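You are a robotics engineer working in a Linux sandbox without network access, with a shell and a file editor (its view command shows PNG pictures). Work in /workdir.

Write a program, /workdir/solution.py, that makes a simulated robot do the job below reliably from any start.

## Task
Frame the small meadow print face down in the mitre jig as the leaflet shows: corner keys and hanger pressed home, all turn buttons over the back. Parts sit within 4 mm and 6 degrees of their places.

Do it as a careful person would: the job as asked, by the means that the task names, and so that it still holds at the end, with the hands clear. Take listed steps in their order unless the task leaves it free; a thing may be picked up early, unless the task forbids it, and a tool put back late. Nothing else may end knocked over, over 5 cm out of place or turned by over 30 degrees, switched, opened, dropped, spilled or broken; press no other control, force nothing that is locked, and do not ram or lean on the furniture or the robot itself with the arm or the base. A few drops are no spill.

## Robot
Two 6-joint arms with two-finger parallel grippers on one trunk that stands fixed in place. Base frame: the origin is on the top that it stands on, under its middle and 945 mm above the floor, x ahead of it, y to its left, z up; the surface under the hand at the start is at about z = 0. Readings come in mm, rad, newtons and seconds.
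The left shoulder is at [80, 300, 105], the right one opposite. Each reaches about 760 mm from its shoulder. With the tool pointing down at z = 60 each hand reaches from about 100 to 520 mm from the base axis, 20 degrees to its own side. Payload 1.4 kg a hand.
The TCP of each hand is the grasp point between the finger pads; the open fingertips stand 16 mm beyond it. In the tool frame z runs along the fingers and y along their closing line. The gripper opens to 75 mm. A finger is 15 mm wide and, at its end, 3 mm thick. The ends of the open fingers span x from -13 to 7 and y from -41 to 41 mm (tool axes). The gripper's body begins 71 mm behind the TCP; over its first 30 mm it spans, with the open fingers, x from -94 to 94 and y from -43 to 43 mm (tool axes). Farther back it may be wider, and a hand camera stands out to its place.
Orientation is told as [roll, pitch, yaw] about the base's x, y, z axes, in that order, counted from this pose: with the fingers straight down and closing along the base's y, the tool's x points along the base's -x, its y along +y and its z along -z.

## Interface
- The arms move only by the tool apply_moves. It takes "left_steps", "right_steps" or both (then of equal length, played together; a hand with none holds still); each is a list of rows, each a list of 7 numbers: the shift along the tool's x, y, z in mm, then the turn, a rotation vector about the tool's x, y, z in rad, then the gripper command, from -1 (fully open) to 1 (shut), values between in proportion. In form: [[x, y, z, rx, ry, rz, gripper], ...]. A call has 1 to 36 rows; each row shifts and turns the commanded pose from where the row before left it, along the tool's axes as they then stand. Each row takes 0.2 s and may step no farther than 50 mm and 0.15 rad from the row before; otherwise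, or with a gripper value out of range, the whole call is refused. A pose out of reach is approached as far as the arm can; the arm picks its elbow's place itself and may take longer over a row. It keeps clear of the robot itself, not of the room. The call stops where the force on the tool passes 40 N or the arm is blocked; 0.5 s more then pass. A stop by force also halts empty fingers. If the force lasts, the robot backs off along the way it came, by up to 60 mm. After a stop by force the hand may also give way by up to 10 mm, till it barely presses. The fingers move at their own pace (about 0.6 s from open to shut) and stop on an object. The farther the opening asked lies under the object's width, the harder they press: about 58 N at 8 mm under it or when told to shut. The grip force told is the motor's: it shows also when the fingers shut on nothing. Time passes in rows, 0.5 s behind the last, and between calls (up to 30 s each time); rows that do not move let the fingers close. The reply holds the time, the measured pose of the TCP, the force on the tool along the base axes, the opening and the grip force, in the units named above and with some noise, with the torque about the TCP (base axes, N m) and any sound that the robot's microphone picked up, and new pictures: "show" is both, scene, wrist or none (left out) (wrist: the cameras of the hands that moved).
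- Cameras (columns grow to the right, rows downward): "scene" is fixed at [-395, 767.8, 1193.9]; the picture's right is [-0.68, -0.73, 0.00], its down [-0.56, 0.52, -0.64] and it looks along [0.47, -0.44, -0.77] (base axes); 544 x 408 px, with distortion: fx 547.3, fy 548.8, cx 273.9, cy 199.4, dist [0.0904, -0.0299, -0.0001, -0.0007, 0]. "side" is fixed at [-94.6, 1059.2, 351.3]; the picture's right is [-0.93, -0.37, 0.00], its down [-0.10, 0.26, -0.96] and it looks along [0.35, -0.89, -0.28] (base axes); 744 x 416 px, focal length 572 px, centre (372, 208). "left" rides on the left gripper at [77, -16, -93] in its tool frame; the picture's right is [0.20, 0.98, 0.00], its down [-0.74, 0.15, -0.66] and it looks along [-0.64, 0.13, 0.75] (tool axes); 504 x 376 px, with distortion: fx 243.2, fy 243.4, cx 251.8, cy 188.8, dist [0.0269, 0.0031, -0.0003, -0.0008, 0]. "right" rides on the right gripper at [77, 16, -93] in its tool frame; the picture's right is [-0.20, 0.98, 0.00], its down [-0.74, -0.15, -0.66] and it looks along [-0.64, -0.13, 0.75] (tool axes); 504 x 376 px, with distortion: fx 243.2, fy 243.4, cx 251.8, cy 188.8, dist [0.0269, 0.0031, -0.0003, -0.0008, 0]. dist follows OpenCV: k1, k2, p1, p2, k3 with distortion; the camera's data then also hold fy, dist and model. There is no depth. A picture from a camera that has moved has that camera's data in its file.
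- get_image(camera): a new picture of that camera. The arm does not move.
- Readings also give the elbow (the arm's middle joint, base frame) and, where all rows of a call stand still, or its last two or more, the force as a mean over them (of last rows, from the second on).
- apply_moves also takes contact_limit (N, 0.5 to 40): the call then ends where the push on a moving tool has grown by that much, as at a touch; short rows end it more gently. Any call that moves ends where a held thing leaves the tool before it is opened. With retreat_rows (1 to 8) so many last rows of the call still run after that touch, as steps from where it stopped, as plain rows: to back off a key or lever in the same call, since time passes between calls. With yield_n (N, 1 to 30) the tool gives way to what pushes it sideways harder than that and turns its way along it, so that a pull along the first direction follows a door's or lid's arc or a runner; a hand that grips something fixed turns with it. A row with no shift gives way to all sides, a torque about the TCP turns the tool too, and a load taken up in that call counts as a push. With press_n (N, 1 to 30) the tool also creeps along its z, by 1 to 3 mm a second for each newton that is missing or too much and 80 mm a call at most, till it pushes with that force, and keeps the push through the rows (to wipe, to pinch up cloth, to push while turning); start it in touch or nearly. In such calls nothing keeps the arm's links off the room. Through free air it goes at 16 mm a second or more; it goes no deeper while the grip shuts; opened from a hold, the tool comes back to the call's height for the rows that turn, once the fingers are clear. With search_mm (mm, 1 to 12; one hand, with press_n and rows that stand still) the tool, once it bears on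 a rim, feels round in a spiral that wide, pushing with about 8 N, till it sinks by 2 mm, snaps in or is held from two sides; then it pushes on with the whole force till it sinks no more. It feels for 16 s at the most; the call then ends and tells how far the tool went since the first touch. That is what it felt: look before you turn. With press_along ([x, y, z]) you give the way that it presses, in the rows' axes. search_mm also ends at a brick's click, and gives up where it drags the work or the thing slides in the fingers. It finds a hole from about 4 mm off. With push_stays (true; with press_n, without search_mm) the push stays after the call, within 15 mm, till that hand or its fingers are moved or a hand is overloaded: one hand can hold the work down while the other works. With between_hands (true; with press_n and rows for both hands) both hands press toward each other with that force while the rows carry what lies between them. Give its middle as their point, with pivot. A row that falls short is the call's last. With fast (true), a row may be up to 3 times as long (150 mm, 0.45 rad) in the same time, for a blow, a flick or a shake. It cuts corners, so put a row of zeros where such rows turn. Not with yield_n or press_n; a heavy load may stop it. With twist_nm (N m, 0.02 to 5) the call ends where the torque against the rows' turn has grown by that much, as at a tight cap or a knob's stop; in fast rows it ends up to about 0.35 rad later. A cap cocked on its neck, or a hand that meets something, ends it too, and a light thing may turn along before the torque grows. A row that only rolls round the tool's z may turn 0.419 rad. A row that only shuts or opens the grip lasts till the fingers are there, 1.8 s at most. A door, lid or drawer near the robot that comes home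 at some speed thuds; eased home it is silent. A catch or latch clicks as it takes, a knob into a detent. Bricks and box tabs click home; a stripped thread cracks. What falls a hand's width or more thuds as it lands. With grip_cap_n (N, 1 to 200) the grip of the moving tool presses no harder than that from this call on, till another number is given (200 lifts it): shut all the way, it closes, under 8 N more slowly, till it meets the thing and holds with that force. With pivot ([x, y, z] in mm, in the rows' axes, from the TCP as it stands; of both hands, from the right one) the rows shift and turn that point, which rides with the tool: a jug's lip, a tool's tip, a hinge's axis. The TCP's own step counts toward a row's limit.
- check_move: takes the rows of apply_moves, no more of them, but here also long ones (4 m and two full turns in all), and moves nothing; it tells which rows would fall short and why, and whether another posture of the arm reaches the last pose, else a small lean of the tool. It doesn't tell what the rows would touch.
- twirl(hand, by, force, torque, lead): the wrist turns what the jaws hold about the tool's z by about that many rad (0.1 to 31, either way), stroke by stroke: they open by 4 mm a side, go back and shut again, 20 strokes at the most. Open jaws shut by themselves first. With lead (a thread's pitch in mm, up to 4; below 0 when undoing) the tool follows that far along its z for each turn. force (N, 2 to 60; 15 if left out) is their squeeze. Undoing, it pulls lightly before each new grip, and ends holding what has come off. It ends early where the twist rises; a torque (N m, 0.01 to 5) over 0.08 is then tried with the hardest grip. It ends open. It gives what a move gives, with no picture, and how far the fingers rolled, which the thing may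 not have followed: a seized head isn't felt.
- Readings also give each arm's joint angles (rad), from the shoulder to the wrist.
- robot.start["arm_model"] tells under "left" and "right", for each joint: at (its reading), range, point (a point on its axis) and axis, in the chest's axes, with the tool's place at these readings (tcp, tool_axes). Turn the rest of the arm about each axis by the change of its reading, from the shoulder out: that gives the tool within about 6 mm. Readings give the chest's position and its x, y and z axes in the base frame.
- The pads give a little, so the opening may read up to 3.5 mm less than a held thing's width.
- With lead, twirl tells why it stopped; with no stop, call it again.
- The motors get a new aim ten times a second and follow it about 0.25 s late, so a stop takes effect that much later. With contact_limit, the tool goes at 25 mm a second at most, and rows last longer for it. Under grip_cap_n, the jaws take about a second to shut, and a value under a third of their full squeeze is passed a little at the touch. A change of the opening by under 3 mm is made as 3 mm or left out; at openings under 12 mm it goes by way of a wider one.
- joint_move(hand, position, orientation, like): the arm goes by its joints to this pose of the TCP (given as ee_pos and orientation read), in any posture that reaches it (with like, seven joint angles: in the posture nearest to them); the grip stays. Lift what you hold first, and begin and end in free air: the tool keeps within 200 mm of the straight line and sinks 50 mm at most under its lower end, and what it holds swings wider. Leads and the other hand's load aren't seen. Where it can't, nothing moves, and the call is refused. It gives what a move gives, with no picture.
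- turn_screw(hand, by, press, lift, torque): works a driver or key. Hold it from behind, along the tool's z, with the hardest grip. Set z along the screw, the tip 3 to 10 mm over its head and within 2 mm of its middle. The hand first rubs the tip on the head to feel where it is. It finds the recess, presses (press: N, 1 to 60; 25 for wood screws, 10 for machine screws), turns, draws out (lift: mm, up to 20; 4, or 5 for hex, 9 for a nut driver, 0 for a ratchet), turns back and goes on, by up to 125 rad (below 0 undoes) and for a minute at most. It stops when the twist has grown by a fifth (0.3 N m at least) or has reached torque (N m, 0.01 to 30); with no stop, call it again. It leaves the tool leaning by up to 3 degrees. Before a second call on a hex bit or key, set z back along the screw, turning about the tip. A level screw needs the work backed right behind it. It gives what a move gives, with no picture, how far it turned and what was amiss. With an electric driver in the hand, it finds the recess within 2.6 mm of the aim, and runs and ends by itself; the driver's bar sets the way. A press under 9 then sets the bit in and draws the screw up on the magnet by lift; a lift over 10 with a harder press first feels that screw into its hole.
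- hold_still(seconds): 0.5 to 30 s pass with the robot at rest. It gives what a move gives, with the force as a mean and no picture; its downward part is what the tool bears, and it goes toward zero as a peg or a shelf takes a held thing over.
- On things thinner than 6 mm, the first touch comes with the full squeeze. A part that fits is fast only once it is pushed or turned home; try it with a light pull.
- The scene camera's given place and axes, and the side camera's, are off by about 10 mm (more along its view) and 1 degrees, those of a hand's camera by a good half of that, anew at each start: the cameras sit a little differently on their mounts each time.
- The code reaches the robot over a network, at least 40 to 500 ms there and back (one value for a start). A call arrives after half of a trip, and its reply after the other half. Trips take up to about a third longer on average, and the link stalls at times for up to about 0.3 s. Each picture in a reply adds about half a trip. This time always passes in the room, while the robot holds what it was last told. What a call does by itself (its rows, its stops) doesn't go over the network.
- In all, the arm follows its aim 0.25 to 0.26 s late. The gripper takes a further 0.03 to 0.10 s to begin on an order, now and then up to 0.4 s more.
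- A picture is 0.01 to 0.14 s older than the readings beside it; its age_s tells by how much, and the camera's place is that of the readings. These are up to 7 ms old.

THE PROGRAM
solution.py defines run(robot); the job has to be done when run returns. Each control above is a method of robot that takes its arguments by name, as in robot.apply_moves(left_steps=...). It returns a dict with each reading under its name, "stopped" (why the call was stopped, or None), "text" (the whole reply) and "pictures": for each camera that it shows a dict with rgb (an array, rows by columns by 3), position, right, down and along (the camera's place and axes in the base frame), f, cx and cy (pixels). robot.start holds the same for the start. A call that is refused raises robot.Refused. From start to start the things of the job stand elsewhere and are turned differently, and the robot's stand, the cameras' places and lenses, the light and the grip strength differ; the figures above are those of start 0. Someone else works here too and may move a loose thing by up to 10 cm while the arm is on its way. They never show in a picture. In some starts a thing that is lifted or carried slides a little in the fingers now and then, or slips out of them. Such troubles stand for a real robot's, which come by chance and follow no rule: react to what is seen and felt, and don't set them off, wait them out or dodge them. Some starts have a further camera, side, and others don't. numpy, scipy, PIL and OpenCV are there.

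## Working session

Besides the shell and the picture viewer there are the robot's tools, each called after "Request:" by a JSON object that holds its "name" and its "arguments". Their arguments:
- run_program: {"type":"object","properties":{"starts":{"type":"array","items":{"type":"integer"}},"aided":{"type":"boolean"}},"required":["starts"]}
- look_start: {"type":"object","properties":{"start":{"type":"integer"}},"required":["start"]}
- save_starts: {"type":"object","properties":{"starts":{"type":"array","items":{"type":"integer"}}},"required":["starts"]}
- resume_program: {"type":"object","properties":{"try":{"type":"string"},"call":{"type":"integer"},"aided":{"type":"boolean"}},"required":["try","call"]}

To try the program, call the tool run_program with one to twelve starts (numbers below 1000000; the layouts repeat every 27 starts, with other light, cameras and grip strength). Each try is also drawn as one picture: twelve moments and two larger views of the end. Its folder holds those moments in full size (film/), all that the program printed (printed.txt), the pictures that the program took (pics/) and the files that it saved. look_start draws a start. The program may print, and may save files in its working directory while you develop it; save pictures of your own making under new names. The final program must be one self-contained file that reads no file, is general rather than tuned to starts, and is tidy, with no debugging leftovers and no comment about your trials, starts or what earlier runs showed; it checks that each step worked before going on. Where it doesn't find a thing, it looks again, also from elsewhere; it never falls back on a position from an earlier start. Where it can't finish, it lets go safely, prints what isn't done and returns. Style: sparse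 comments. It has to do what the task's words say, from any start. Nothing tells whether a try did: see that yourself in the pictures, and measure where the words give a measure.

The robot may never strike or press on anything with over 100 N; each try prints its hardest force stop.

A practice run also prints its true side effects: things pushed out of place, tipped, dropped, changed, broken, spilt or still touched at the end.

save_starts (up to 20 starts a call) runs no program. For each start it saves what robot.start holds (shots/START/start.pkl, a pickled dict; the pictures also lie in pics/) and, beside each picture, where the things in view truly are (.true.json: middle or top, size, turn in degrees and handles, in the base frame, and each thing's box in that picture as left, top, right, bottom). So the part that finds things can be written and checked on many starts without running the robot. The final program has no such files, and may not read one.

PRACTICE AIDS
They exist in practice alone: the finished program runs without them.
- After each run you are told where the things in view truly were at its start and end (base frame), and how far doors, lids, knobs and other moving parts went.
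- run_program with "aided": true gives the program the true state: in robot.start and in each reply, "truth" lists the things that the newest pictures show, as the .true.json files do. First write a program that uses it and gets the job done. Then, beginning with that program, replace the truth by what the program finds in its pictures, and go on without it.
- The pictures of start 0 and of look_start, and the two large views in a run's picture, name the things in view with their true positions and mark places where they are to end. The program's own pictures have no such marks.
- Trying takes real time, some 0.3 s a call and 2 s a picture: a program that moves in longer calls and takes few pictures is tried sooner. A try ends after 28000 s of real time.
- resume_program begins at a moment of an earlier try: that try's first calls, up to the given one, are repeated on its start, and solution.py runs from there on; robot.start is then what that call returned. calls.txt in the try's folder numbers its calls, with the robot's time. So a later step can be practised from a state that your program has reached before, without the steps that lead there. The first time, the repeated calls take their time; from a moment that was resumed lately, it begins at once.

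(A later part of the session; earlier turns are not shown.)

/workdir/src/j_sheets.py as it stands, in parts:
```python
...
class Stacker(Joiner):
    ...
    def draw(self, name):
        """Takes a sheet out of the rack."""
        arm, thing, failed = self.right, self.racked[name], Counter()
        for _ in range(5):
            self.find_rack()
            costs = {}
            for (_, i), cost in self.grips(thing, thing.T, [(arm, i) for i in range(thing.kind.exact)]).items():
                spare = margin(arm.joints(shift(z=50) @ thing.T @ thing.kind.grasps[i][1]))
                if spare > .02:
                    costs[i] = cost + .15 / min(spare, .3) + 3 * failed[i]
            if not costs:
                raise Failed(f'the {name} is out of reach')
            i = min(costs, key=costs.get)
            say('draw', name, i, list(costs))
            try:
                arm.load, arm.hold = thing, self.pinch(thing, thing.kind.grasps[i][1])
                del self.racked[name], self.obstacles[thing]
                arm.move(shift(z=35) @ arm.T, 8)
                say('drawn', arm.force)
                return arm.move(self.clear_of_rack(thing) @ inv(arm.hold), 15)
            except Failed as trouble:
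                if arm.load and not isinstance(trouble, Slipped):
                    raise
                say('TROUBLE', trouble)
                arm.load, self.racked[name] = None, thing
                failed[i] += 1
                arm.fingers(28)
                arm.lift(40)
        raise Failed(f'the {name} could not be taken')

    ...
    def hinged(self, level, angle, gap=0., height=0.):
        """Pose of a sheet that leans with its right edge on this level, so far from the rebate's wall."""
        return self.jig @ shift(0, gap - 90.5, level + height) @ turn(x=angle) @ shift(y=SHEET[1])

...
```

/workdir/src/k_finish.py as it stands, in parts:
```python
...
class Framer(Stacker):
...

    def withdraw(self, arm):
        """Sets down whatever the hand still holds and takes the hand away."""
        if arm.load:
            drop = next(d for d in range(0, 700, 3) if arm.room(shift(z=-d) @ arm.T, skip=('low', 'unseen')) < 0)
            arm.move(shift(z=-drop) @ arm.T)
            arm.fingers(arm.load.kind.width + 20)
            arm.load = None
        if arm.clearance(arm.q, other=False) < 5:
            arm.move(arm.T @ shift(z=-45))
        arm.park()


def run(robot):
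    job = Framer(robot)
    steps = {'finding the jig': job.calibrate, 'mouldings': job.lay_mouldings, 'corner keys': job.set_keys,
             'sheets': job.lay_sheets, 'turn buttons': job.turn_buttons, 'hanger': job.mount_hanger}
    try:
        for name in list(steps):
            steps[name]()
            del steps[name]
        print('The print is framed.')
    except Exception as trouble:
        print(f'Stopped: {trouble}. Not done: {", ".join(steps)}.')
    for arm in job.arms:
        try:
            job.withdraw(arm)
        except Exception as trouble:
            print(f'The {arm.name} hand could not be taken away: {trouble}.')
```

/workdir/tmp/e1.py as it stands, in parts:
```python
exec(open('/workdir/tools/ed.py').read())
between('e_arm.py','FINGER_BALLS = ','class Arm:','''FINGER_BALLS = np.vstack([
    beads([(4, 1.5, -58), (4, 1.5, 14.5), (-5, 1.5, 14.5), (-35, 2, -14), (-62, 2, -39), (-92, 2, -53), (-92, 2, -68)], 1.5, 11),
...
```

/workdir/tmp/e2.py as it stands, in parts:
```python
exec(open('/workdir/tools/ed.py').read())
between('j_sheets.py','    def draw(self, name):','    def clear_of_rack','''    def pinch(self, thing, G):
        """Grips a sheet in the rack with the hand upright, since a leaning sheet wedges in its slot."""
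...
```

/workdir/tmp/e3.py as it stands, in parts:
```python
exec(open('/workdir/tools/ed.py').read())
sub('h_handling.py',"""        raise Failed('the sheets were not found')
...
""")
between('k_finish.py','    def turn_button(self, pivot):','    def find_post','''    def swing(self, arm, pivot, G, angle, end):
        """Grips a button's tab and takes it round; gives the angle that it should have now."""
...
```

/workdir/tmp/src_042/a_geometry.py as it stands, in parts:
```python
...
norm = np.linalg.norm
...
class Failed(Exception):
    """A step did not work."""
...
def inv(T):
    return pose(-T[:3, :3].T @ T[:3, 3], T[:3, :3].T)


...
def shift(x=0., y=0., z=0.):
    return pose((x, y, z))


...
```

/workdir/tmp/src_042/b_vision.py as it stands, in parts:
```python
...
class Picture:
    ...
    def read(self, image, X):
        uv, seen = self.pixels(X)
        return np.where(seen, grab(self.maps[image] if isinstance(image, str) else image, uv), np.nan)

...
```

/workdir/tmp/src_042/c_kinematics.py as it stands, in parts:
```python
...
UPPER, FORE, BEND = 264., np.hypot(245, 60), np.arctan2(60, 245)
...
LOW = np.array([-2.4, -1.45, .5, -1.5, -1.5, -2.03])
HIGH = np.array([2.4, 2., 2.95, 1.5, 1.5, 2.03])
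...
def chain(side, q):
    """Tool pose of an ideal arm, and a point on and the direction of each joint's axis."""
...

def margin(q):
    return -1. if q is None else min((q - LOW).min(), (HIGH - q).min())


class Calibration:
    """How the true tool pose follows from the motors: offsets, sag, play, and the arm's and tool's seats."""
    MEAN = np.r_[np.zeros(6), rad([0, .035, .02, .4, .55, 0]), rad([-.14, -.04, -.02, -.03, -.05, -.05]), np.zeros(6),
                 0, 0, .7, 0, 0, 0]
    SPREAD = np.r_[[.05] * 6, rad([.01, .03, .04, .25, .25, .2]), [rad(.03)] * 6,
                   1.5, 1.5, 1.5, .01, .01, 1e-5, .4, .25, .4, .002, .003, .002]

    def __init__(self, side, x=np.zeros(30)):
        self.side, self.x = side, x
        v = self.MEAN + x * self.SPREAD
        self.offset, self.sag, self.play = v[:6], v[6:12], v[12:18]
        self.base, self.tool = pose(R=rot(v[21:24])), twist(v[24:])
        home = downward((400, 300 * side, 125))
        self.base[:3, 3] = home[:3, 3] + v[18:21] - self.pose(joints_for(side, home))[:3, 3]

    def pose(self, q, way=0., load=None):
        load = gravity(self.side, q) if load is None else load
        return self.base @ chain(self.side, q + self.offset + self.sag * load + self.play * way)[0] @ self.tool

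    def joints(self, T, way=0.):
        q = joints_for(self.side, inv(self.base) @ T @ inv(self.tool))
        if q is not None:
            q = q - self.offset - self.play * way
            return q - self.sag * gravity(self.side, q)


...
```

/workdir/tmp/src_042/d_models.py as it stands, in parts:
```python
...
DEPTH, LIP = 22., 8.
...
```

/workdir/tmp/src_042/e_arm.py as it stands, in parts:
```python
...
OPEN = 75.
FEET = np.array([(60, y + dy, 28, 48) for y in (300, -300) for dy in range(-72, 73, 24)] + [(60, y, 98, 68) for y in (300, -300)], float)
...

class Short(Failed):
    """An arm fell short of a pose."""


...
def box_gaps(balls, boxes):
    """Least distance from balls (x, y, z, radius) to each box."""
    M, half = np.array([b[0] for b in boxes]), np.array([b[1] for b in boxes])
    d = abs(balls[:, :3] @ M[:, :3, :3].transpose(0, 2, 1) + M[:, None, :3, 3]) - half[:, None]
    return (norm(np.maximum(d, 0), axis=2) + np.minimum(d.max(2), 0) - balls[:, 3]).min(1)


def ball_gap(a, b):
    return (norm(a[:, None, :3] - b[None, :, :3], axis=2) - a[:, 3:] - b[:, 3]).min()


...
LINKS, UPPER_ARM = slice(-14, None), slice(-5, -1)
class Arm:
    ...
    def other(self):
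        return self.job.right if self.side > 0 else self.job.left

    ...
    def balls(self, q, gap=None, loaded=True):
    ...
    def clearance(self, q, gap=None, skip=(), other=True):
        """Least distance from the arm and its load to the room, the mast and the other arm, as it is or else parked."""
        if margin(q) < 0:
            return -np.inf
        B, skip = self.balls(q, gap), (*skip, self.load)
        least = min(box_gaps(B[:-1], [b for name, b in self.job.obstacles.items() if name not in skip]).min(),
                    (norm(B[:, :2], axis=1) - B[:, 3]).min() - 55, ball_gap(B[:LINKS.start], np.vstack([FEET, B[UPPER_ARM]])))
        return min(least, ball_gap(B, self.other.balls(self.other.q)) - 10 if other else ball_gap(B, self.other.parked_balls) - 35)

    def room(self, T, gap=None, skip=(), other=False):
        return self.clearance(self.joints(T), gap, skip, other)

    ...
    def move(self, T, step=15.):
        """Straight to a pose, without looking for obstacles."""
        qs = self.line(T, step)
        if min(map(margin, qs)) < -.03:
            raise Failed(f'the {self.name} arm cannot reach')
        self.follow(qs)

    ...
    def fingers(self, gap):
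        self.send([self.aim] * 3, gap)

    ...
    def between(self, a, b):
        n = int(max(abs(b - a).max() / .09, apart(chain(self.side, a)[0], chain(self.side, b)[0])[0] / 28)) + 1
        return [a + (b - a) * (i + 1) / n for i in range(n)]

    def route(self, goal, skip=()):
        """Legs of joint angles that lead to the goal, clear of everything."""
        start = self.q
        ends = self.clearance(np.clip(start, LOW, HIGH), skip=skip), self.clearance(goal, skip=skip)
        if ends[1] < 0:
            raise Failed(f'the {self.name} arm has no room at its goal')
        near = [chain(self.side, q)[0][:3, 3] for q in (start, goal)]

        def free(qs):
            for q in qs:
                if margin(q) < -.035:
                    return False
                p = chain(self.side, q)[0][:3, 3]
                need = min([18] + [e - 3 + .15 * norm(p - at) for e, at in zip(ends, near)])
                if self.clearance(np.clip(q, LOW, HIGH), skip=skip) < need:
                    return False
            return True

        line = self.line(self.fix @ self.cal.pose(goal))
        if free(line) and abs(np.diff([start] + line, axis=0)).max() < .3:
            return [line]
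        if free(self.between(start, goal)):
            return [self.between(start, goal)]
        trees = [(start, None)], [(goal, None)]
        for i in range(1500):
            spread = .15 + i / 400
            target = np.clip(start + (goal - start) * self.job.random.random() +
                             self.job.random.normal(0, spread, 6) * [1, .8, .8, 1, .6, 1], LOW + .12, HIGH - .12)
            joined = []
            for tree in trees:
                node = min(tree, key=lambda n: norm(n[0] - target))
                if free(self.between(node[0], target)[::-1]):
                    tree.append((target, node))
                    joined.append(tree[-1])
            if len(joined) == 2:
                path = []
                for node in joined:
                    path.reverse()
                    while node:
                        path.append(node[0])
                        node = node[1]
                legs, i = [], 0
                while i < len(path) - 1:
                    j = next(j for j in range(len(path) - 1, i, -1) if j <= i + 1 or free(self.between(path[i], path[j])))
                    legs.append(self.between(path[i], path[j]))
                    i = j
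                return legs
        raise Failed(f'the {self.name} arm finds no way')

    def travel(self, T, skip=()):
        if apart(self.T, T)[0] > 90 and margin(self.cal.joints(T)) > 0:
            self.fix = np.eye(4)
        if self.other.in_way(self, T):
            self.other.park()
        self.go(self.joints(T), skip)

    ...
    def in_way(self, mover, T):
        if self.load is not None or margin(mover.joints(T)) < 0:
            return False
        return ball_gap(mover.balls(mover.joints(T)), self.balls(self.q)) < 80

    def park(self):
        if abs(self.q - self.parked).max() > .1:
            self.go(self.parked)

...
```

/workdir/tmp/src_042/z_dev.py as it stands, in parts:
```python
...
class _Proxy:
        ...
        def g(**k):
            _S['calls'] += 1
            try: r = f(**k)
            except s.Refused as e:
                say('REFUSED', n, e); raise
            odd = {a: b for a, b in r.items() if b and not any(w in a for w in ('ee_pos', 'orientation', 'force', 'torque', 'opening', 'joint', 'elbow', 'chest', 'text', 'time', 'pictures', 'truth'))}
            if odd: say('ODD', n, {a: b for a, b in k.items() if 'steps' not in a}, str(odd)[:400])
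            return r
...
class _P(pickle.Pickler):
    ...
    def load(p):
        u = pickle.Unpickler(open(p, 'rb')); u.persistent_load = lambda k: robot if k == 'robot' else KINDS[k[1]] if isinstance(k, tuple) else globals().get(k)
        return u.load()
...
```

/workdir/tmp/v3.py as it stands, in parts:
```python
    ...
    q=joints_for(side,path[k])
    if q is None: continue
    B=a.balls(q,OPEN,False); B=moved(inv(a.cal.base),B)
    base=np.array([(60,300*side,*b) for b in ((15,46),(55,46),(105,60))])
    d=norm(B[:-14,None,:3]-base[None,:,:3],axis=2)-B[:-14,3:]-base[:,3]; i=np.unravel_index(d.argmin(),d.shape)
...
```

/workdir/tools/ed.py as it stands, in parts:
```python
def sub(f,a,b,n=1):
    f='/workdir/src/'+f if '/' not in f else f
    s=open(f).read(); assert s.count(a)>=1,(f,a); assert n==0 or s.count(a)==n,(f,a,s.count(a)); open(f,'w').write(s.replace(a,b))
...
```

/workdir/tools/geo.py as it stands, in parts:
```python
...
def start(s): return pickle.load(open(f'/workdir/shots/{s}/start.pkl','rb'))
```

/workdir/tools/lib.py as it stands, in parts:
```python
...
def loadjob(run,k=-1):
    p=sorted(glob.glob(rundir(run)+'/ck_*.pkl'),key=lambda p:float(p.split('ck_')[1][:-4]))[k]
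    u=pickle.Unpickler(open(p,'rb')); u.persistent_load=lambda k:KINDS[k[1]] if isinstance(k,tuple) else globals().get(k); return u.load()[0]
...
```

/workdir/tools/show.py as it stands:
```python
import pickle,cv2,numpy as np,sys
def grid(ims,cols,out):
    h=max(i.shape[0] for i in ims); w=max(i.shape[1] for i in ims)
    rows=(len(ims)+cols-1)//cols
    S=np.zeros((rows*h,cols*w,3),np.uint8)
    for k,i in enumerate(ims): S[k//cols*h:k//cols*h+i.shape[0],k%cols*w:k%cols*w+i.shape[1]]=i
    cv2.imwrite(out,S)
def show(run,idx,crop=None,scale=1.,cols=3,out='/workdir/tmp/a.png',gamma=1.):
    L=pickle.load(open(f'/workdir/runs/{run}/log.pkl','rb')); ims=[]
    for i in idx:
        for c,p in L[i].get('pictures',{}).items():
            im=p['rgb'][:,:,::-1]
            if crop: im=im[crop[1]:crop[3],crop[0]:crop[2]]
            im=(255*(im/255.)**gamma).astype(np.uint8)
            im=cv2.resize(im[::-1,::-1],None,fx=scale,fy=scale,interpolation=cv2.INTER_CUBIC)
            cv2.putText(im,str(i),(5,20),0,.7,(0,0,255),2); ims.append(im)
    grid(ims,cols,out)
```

```bash
cd /workdir; tail -75 runs/046_start107/log.txt | cut -c1-250 | grep -v "\^\^\|~~~"; grep -H "TROUBLE\|REFUSED" runs/046*/log.txt | cut -c6-170; for r in runs/046*; do echo -n "$(basename $r): shove $(grep -c '\] shove' $r/log.txt) rub $(grep -c '\] dragged' $r/log.txt); "; done
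```

```text
[582 p85] drawn [-4.9  0.9 -3.4]
[583 p85] handover [np.float64(54.9), np.float64(54.9), np.float64(55.0)]
[594 p85] taken 1.2 1.2 [-0.01 -0.61  0.18  0.09 -0.38  0.21] [-0.1  1.2 -0.1] [2.5 1.  2.5]
[597 p85] CHECKPOINT handed mount t 931.0
[600 p85] ODD apply_moves {} {'left hand out of reach, approached as far as the arm can': "row 4 (row 4: the arm can't take that pose from this posture; short by 7.0 mm and 0.035 rad)"}
[601 p85] leaving
[601 p85] Traceback (most recent call last):
  File "solution.py", line 2249, in body
    getattr(job, name)(); job.done.append(name); checkpoint(job, name)
  File "solution.py", line 2052, in lay_sheets
    self.lay_sheet(name, level)
  File "solution.py", line 2038, in lay_sheet
    self.lay_in(name, level)
  File "solution.py", line 2042, in lay_in
    self.slide_off(level, self.lower_edge(level))
  File "solution.py", line 1944, in lower_edge
    arm.travel(self.hinged(DEPTH, 22, 8, 24) @ inv(arm.hold))
  File "solution.py", line 895, in travel
    self.go(self.joints(T), skip)
  File "solution.py", line 901, in go
    for leg in self.route(q, skip):
  File "solution.py", line 888, in route
    raise Failed(f'the {self.name} arm finds no way')
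<run_path>.Failed: the left arm finds no way

[601 p85] Traceback (most recent call last):
  File "solution.py", line 2249, in body
    getattr(job, name)(); job.done.append(name); checkpoint(job, name)
  File "solution.py", line 2052, in lay_sheets
    self.lay_sheet(name, level)
  File "solution.py", line 2038, in lay_sheet
    self.lay_in(name, level)
  File "solution.py", line 2042, in lay_in
    self.slide_off(level, self.lower_edge(level))
  File "solution.py", line 1944, in lower_edge
    arm.travel(self.hinged(DEPTH, 22, 8, 24) @ inv(arm.hold))
  File "solution.py", line 895, in travel
    self.go(self.joints(T), skip)
  File "solution.py", line 901, in go
    for leg in self.route(q, skip):
  File "solution.py", line 888, in route
    raise Failed(f'the {self.name} arm finds no way')
<run_path>.Failed: the left arm finds no way

During handling of the above exception, another exception occurred:

Traceback (most recent call last):
  File "solution.py", line 2238, in dev_run
    try: body(job)
  File "solution.py", line 2253, in body
    for arm in job.arms: job.withdraw(arm)
  File "solution.py", line 2156, in withdraw
    arm.move(shift(z=-drop) @ arm.T)
  File "solution.py", line 790, in move
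    raise Failed(f'the {self.name} arm cannot reach')
<run_path>.Failed: the left arm cannot reach

[601 p85] END real 807.82 cpu 99.14
046_start100/log.txt:[167 p36] TROUBLE the long is gone
046_start106/log.txt:[452 p69] TROUBLE the key is gone
046_start107/log.txt:[152 p31] TROUBLE not home
046_start107/log.txt:[182 p35] TROUBLE not home
046_start75/log.txt:[529 p82] TROUBLE the right arm has no room at its goal
046_start83/log.txt:[116 p29] TROUBLE the long is gone
046_start84/log.txt:[84 p24] TROUBLE the short is gone
046_start84/log.txt:[123 p31] TROUBLE not home
046_start84/log.txt:[186 p39] TROUBLE not home
046_start93/log.txt:[213 p40] TROUBLE not home
046_start93/log.txt:[435 p66] TROUBLE the key is gone
046_start93/log.txt:[920 p123] TROUBLE the hanger was missed
046_start94/log.txt:[153 p33] TROUBLE something slipped out of the right hand
046_start94/log.txt:[376 p66] TROUBLE the key is gone
046_start100: shove 0 rub 0; 046_start106: shove 4 rub 0; 046_start107: shove 0 rub 0; 046_start51: shove 0 rub 0; 046_start75: shove 4 rub 0; 046_start83: shove 0 rub 0; 046_start84: shove 4 rub 0; 046_start90: shove 0 rub 0; 046_start93: shove 8 rub 2; 046_start94: shove 8 rub 1; 
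```

```bash
cd /workdir && sed -n 595,602p runs/046_start107/calls.txt | cut -c1-200; ls runs/046_start107/; cat > tmp/t107.py <<'E'
exec(open('tools/lib.py').read())
j=loadjob('046_start107'); a=j.left
print('q',a.q,margin(a.q),'clear',a.clearance(a.q)); print('right',j.right.q)
T=j.hinged(DEPTH, 22, 8, 24) @ inv(a.hold); a.fix=np.eye(4); print('goal',a.joints(T),a.clearance(a.joints(T)), j.right.in_way(a,T))
if j.right.in_way(a,T):
    print([ (len(l),l[-1]) for l in j.right.route(j.right.parked)]); j.right.q=j.right.parked
legs=a.route(a.joints(T))
for l in legs:
    print('leg')
    for q in l[:12]: print(q,round(margin(q),3),round(a.clearance(np.clip(q,LOW,HIGH)),1))
print(LOW,HIGH)
E
python tmp/t107.py; python - <<'E'
import pickle
s=pickle.load(open('/workdir/shots/0/start.pkl','rb'))
for j in s['arm_model']['left']['joints'] if 'joints' in s['arm_model']['left'] else s['arm_model']['left']: print(j)
E
```

```text
595 928.4 s apply_moves
596 930.0 s apply_moves
597 931.0 s hold_still
598 934.4 s apply_moves
599 937.5 s apply_moves
600 938.9 s apply_moves
601 939.9 s joint_move
calls.txt
ck_119.4.pkl
ck_453.6.pkl
ck_770.4.pkl
ck_827.6.pkl
ck_931.0.pkl
film
film.png
log.txt
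pics
pics.pkl
printed.txt
solution.py
q [-1.23 -0.81  2.49 -0.19  0.64  0.85] 0.462402111427874 clear 13.057976593729009
right [ 0.66 -0.04  1.33  0.96  0.03  1.36]
goal [ 0.19  0.1   2.12  0.93 -1.17  0.16] 19.84481037327042 False
leg
[-1.17 -0.78  2.44 -0.1   0.56  0.84] 0.507 15.2
[-1.11 -0.75  2.4  -0.02  0.48  0.84] 0.551 22.8
[-1.06 -0.73  2.35  0.07  0.4   0.83] 0.596 32.9
[-1.   -0.7   2.31  0.16  0.32  0.82] 0.64 40.3
[-0.94 -0.67  2.27  0.25  0.23  0.82] 0.685 34.8
[-0.88 -0.64  2.22  0.34  0.15  0.81] 0.729 30.5
[-0.83 -0.61  2.18  0.42  0.07  0.8 ] 0.774 28.9
[-0.77 -0.58  2.13  0.51 -0.01  0.8 ] 0.818 30.5
leg
[-0.75 -0.64  2.12  0.51 -0.02  0.84] 0.805 39.9
[-0.74 -0.71  2.12  0.5  -0.03  0.89] 0.743 51.6
[-0.73 -0.77  2.11  0.5  -0.04  0.93] 0.681 53.0
[-0.71 -0.83  2.1   0.49 -0.05  0.97] 0.618 38.9
[-0.7  -0.89  2.09  0.49 -0.06  1.02] 0.556 28.0
[-0.68 -0.96  2.09  0.48 -0.07  1.06] 0.494 30.8
[-0.67 -1.02  2.08  0.48 -0.08  1.11] 0.431 50.8
[-0.66 -1.08  2.07  0.48 -0.09  1.15] 0.369 54.6
[-0.64 -1.14  2.06  0.47 -0.1   1.2 ] 0.307 50.9
[-0.63 -1.21  2.06  0.47 -0.1   1.24] 0.245 47.1
[-0.61 -1.27  2.05  0.46 -0.11  1.28] 0.182 43.2
[-0.6  -1.33  2.04  0.46 -0.12  1.33] 0.12 39.2
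leg
[-0.56 -1.26  2.05  0.51 -0.21  1.26] 0.191 43.7
[-0.51 -1.19  2.06  0.55 -0.29  1.18] 0.261 48.1
[-0.47 -1.12  2.06  0.6  -0.38  1.11] 0.332 44.6
[-0.42 -1.05  2.07  0.65 -0.47  1.04] 0.403 23.8
[-0.38 -0.98  2.08  0.7  -0.55  0.97] 0.474 30.4
[-0.34 -0.91  2.09  0.74 -0.64  0.89] 0.544 56.2
[-0.29 -0.83  2.09  0.79 -0.72  0.82] 0.615 68.0
[-0.25 -0.76  2.1   0.84 -0.81  0.75] 0.662 53.8
[-0.21 -0.69  2.11  0.89 -0.89  0.67] 0.607 34.4
[-0.16 -0.62  2.12  0.93 -0.98  0.6 ] 0.521 22.3
[-0.12 -0.55  2.12  0.98 -1.06  0.53] 0.436 26.8
[-0.07 -0.48  2.13  1.03 -1.15  0.46] 0.35 44.2
leg
[ 0.05 -0.25  2.14  1.09 -1.29  0.28] 0.209 45.3
[ 0.08 -0.16  2.14  1.05 -1.26  0.25] 0.239 48.0
[ 0.12 -0.08  2.13  1.01 -1.23  0.22] 0.269 51.0
[ 0.15  0.01  2.13  0.97 -1.2   0.19] 0.299 37.2
[ 0.19  0.1   2.12  0.93 -1.17  0.16] 0.328 19.8
[-2.4  -1.45  0.5  -1.5  -1.5  -2.03] [2.4  2.   2.95 1.5  1.5  2.03]
at
range
point
axis
slides
tcp
tool_axes
```

```bash
cd /workdir && cat >> tmp/t107.py <<'E'
print('direct')
for q in a.between(a.q,a.joints(T)):
    B=a.balls(q); names=[k for k in j.obstacles if k is not a.load]; g=box_gaps(B[:-1],[j.obstacles[k] for k in names])
    print(q,round(a.clearance(q),1),'box',names[g.argmin()],g.min().round(),'mast',((norm(B[:, :2], axis=1) - B[:, 3]).min() - 55).round(),'self',ball_gap(B[:LINKS.start], np.vstack([FEET, B[UPPER_ARM]])).round(),'other',ball_gap(B,a.other.balls(a.other.q)).round())
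E
python tmp/t107.py | sed -n '/direct/,$p'
```

```text
direct
[-1.16 -0.77  2.47 -0.14  0.55  0.82] 20.7 box leaflet 61.0 mast 109.0 self 138.0 other 31.0
[-1.09 -0.72  2.45 -0.08  0.47  0.78] 37.4 box leaflet 43.0 mast 115.0 self 140.0 other 47.0
[-1.03 -0.68  2.44 -0.03  0.38  0.75] 26.4 box leaflet 26.0 mast 125.0 self 141.0 other 63.0
[-0.96 -0.64  2.42  0.02  0.3   0.72] 10.9 box leaflet 11.0 mast 137.0 self 141.0 other 74.0
[-0.89 -0.59  2.4   0.08  0.21  0.68] -1.9 box leaflet -2.0 mast 152.0 self 139.0 other 71.0
[-0.82 -0.55  2.38  0.13  0.12  0.65] -11.4 box leaflet -11.0 mast 169.0 self 136.0 other 72.0
[-0.76 -0.51  2.37  0.18  0.04  0.62] -21.3 box low -21.0 mast 178.0 self 132.0 other 79.0
[-0.69 -0.46  2.35  0.24 -0.05  0.59] -22.9 box bench -23.0 mast 188.0 self 128.0 other 90.0
[-0.62 -0.42  2.33  0.29 -0.14  0.55] -47.8 box bench -48.0 mast 200.0 self 122.0 other 104.0
[-0.55 -0.38  2.31  0.34 -0.22  0.52] -57.2 box bench -57.0 mast 207.0 self 116.0 other 122.0
[-0.49 -0.33  2.3   0.4  -0.31  0.49] -55.1 box bench -55.0 mast 209.0 self 109.0 other 130.0
[-0.42 -0.29  2.28  0.45 -0.4   0.45] -52.7 box bench -53.0 mast 210.0 self 102.0 other 142.0
[-0.35 -0.25  2.26  0.5  -0.48  0.42] -55.8 box bench -56.0 mast 211.0 self 95.0 other 158.0
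[-0.28 -0.2   2.25  0.56 -0.57  0.39] -54.9 box bench -55.0 mast 211.0 self 88.0 other 174.0
[-0.22 -0.16  2.23  0.61 -0.65  0.35] -56.8 box bench -57.0 mast 208.0 self 83.0 other 187.0
[-0.15 -0.12  2.21  0.67 -0.74  0.32] -57.7 box bench -58.0 mast 201.0 self 77.0 other 201.0
[-0.08 -0.07  2.19  0.72 -0.83  0.29] -56.4 box bench -56.0 mast 185.0 self 69.0 other 215.0
[-0.01 -0.03  2.18  0.77 -0.91  0.26] -39.3 box bench -39.0 mast 174.0 self 63.0 other 229.0
[ 0.05  0.01  2.16  0.83 -1.    0.22] -22.0 box low -22.0 mast 169.0 self 59.0 other 245.0
[ 0.12  0.06  2.14  0.88 -1.09  0.19] -13.8 box <__main__.Thing object at 0x7f67d2245f30> -14.0 mast 172.0 self 57.0 other 251.0
[ 0.19  0.1   2.12  0.93 -1.17  0.16] 19.8 box <__main__.Thing object at 0x7f67d1f319d0> 20.0 mast 182.0 self 58.0 other 238.0
```

```bash
cd /workdir && python - <<'E'
exec(open('tools/ed.py').read())
between('c_kinematics.py',"def margin(q):","class Calibration","""def margin(q):
    \"\"\"How far a posture is from the joints' limits, and from the wrist's standing over the arm's foot.\"\"\"
    if q is None:
        return -1.
    radius = 20 + UPPER * np.sin(q[1]) + FORE * np.sin(q[1] + q[2] - BEND) + 74 * np.sin(q[1] + q[2] + q[3])
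    return min((q - LOW).min(), (HIGH - q).min(), (radius - 40) / 120)


""")
sub('e_arm.py',"""        if margin(q) < 0:
            return -np.inf
        B, skip""","""        if q is None:
            return -np.inf
        B, skip""")
between('e_arm.py',"        start = self.q\n        ends =","    def travel(self","""        start = self.q
        ends, spare = [self.clearance(q, skip=skip) for q in (start, goal)], min(-.035, margin(start) - .02)
        if ends[1] < 0 or margin(goal) < 0:
            raise Failed(f'the {self.name} arm has no room at its goal')
        near = [chain(self.side, q)[0][:3, 3] for q in (start, goal)]

        def free(qs):
            for q in qs:
                if margin(q) < spare:
                    return False
                p = chain(self.side, q)[0][:3, 3]
                if self.clearance(q, skip=skip) < min([18] + [e - 3 + .15 * norm(p - at) for e, at in zip(ends, near)]):
                    return False
            return True

        def shortened(path):
            path, corners = [q for a, b in zip(path, path[1:]) for q in [a, *self.between(a, b)[1:-1:2]]] + path[-1:], [0]
            while corners[-1] < len(path) - 1:
                i = corners[-1]
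                corners.append(next(j for j in range(len(path) - 1, i, -1) if j == i + 1 or free(self.between(path[i], path[j]))))
            return [path[i] for i in corners]

        line = self.line(self.fix @ self.cal.pose(goal))
        if free(line) and abs(np.diff([start] + line, axis=0)).max() < .3:
            return [line]
        if free(self.between(start, goal)):
            return [self.between(start, goal)]
        trees = [(start, None)], [(goal, None)]
        for i in range(1500):
            spread = .15 + i / 400
            target = np.clip(start + (goal - start) * self.job.random.random() +
                             self.job.random.normal(0, spread, 6) * [1, .8, .8, 1, .6, 1], LOW + .12, HIGH - .12)
            joined = []
            for tree in trees:
                node = min(tree, key=lambda n: norm(n[0] - target))
                if free(self.between(node[0], target)[::-1]):
                    tree.append((target, node))
                    joined.append(tree[-1])
            if len(joined) == 2:
                path = []
                for node in joined[0], joined[1][1]:
                    path.reverse()
                    while node:
                        path.append(node[0])
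                        node = node[1]
                path = shortened(shortened(path)[::-1])[::-1]
                return [self.between(a, b) for a, b in zip(path, path[1:])]
        raise Failed(f'the {self.name} arm finds no way')

""")
sub('e_arm.py',"""        self.go(self.joints(T), skip)

    def go(""","""        try:
            self.go(self.joints(T), skip)
        except Blocked:
            if self.other.load is not None:
                raise
            self.other.park()
            self.go(self.joints(T), skip)

    def go(""")
sub('e_arm.py',"raise Failed(f'the {self.name} arm finds no way')","raise Blocked(f'the {self.name} arm finds no way')")
sub('e_arm.py','''class Short(Failed):''','''class Blocked(Failed):
    """No way to a pose was found."""


class Short(Failed):''')
sub('j_sheets.py',"""                spare = margin(arm.joints(shift(z=50) @ thing.T @ thing.kind.grasps[i][1]))
                if spare > .02:
                    costs[i] = cost + .15 / min(spare, .3) + 3 * failed[i]""","""                q = arm.joints(shift(z=50) @ thing.T @ thing.kind.grasps[i][1])
                if margin(q) > .02 and arm.clearance(q, OPEN, other=False) > 1:
                    costs[i] = cost + .15 / min(margin(q), .3) + 3 * failed[i]""")
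between('k_finish.py',"    def withdraw(self, arm):","def run(robot)",'''    def withdraw(self, arm):
        """Sets down whatever the hand still holds and takes the hand away."""
        for _ in range(2):
            with suppress(Failed):
                if arm.load:
                    drop = next(d for d in range(0, 900, 3) if arm.room(shift(z=-d) @ arm.T, skip=('low', 'unseen')) < 0)
                    arm.move(shift(z=-drop) @ arm.T)
                    arm.fingers(arm.load.kind.width + 20)
                    arm.load = None
                if arm.clearance(arm.q, other=False) < 5:
                    arm.move(arm.T @ shift(z=-45))
            arm.park()


''')
E
grep -n "skip=()" src/*.py; grep -n "travel(.*skip\|go(.*skip\|route(" src/*.py; grep -n "\.room(\|clearance(" src/*.py | cut -c1-170; python tmp/t107.py | sed -n '1,/direct/p'
```

```text
src/e_arm.py:102:    def clearance(self, q, gap=None, skip=(), other=True):
src/e_arm.py:111:    def room(self, T, gap=None, skip=(), other=False):
src/e_arm.py:263:    def route(self, goal, skip=()):
src/e_arm.py:314:    def travel(self, T, skip=()):
src/e_arm.py:327:    def go(self, q, skip=()):
src/e_arm.py:263:    def route(self, goal, skip=()):
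src/e_arm.py:314:    def travel(self, T, skip=()):
src/e_arm.py:320:            self.go(self.joints(T), skip)
src/e_arm.py:325:            self.go(self.joints(T), skip)
src/e_arm.py:327:    def go(self, q, skip=()):
src/e_arm.py:331:                for leg in self.route(q, skip):
src/e_arm.py:102:    def clearance(self, q, gap=None, skip=(), other=True):
src/e_arm.py:112:        return self.clearance(self.joints(T), gap, skip, other)
src/e_arm.py:266:        ends, spare = [self.clearance(q, skip=skip) for q in (start, goal)], min(-.035, margin(start) - .02)
src/e_arm.py:276:                if self.clearance(q, skip=skip) < min([18] + [e - 3 + .15 * norm(p - at) for e, at in zip(ends, near)]):
src/e_arm.py:374:            if margin(self.joints(T)) > .03 and self.room(T, other=self.other.load is not None) > 14:
src/f_job.py:80:            if margin(arm.joints(T)) > .1 and arm.room(T) > 25:
src/h_handling.py:92:            if margin(q) > .05 and T[2, 3] > 150 and arm.clearance(q, OPEN, other=False) > 25:
src/h_handling.py:162:                room = arm.clearance(q, thing.kind.width + 14, skip, False)
src/h_handling.py:164:                    room = min(room, arm.clearance(raised, thing.kind.width + 14, skip, False))
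src/h_handling.py:217:        arm.gap = OPEN if arm.room(hover, OPEN) > 8 else kind.width + 15
src/h_handling.py:311:                options.append((10 * min(spare, .25) + min(arm.room(shift(z=30) @ T, 0), 20) / 5 - pitch / 15 - abs(aside) / 60, arm, T))
src/h_handling.py:355:            if min(margin(arm.joints(shift(z=z) @ tool)) for z in (0, 30)) > .08 and arm.room(tool, thing.kind.width + 12, self.beneath(T)) > 3:
src/h_handling.py:368:            if arm.clearance(arm.q, other=False) < 5:
src/j_sheets.py:37:                if margin(q) > .02 and arm.clearance(q, OPEN, other=False) > 1:
src/j_sheets.py:66:                    min(map(margin, arm.line(T @ inv(arm.hold)))) > .02 and arm.room(T @ inv(arm.hold)) > 12:
src/j_sheets.py:81:                room = min(*(arm.clearance(q, 30, other=False) for arm, q in zip((giver, giver, taker, taker), qs)),
src/j_sheets.py:109:            if taker.clearance(taker.q) < 15:
src/k_finish.py:101:                    drop = next(d for d in range(0, 900, 3) if arm.room(shift(z=-d) @ arm.T, skip=('low', 'unseen')) < 0)
src/k_finish.py:105:                if arm.clearance(arm.q, other=False) < 5:
q [-1.23 -0.81  2.49 -0.19  0.64  0.85] 0.462402111427874 clear 13.057976593729009
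right [ 0.66 -0.04  1.33  0.96  0.03  1.36]
goal [ 0.19  0.1   2.12  0.93 -1.17  0.16] 19.84481037327042 False
leg
[-1.16 -0.78  2.46 -0.16  0.55  0.78] 0.487 12.0
[-1.1  -0.74  2.44 -0.13  0.46  0.7 ] 0.512 16.2
[-1.03 -0.71  2.41 -0.1   0.37  0.63] 0.537 20.9
[-0.96 -0.68  2.39 -0.07  0.28  0.56] 0.562 28.1
[-0.9  -0.64  2.36 -0.04  0.19  0.49] 0.587 33.0
[-0.83 -0.61  2.34 -0.01  0.1   0.41] 0.612 27.8
[-0.76 -0.58  2.31  0.02  0.01  0.34] 0.637 24.7
leg
[-0.7  -0.56  2.29  0.08 -0.07  0.35] 0.663 21.2
[-0.63 -0.55  2.26  0.14 -0.16  0.37] 0.689 19.6
[-0.56 -0.54  2.23  0.19 -0.24  0.38] 0.715 19.7
[-0.5  -0.53  2.21  0.25 -0.32  0.4 ] 0.741 21.7
[-0.43 -0.52  2.18  0.3  -0.41  0.41] 0.767 25.6
[-0.37 -0.51  2.16  0.36 -0.49  0.42] 0.793 31.2
[-0.3  -0.5   2.13  0.41 -0.58  0.44] 0.819 31.8
[-0.23 -0.49  2.1   0.47 -0.66  0.45] 0.839 31.5
[-0.17 -0.48  2.08  0.52 -0.75  0.47] 0.754 32.5
[-0.1  -0.47  2.05  0.58 -0.83  0.48] 0.67 38.2
[-0.03 -0.46  2.03  0.63 -0.91  0.5 ] 0.586 47.1
[ 0.03 -0.45  2.    0.69 -1.    0.51] 0.502 58.5
leg
[ 0.17 -0.34  1.98  0.82 -1.17  0.47] 0.332 66.3
[ 0.17 -0.25  2.01  0.85 -1.17  0.41] 0.331 49.9
[ 0.18 -0.16  2.04  0.87 -1.17  0.35] 0.331 36.1
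[ 0.18 -0.08  2.07  0.89 -1.17  0.28] 0.33 27.7
[ 0.18  0.01  2.09  0.91 -1.17  0.22] 0.329 23.1
[ 0.19  0.1   2.12  0.93 -1.17  0.16] 0.328 19.8
[-2.4  -1.45  0.5  -1.5  -1.5  -2.03] [2.4  2.   2.95 1.5  1.5  2.03]
direct
```

```bash
cd /workdir && ls && cat build.sh && wc -l src/*.py && ls runs | tail -15
```

```text
__pycache__
build.sh
dev
pics
runs
shots
solution.py
src
start0
tmp
tools
#!/bin/bash
# build.sh [experiment]
cd /workdir
if [ -n "$1" ]; then cat src/[a-y]_*.py src/z_dev.py "$1" > solution.py; else cat src/[a-y]_*.py > solution.py; fi
python -m py_compile solution.py && wc -l solution.py
   106 src/a_geometry.py
   300 src/b_vision.py
   102 src/c_kinematics.py
    78 src/d_models.py
   379 src/e_arm.py
   126 src/f_job.py
   189 src/g_things.py
   438 src/h_handling.py
    99 src/i_frame.py
   255 src/j_sheets.py
   125 src/k_finish.py
    62 src/z_dev.py
  2259 total
042_start71
042_start75
043_start53
044_start53
045_start78
046_start100
046_start106
046_start107
046_start51
046_start75
046_start83
046_start84
046_start90
046_start93
046_start94
```

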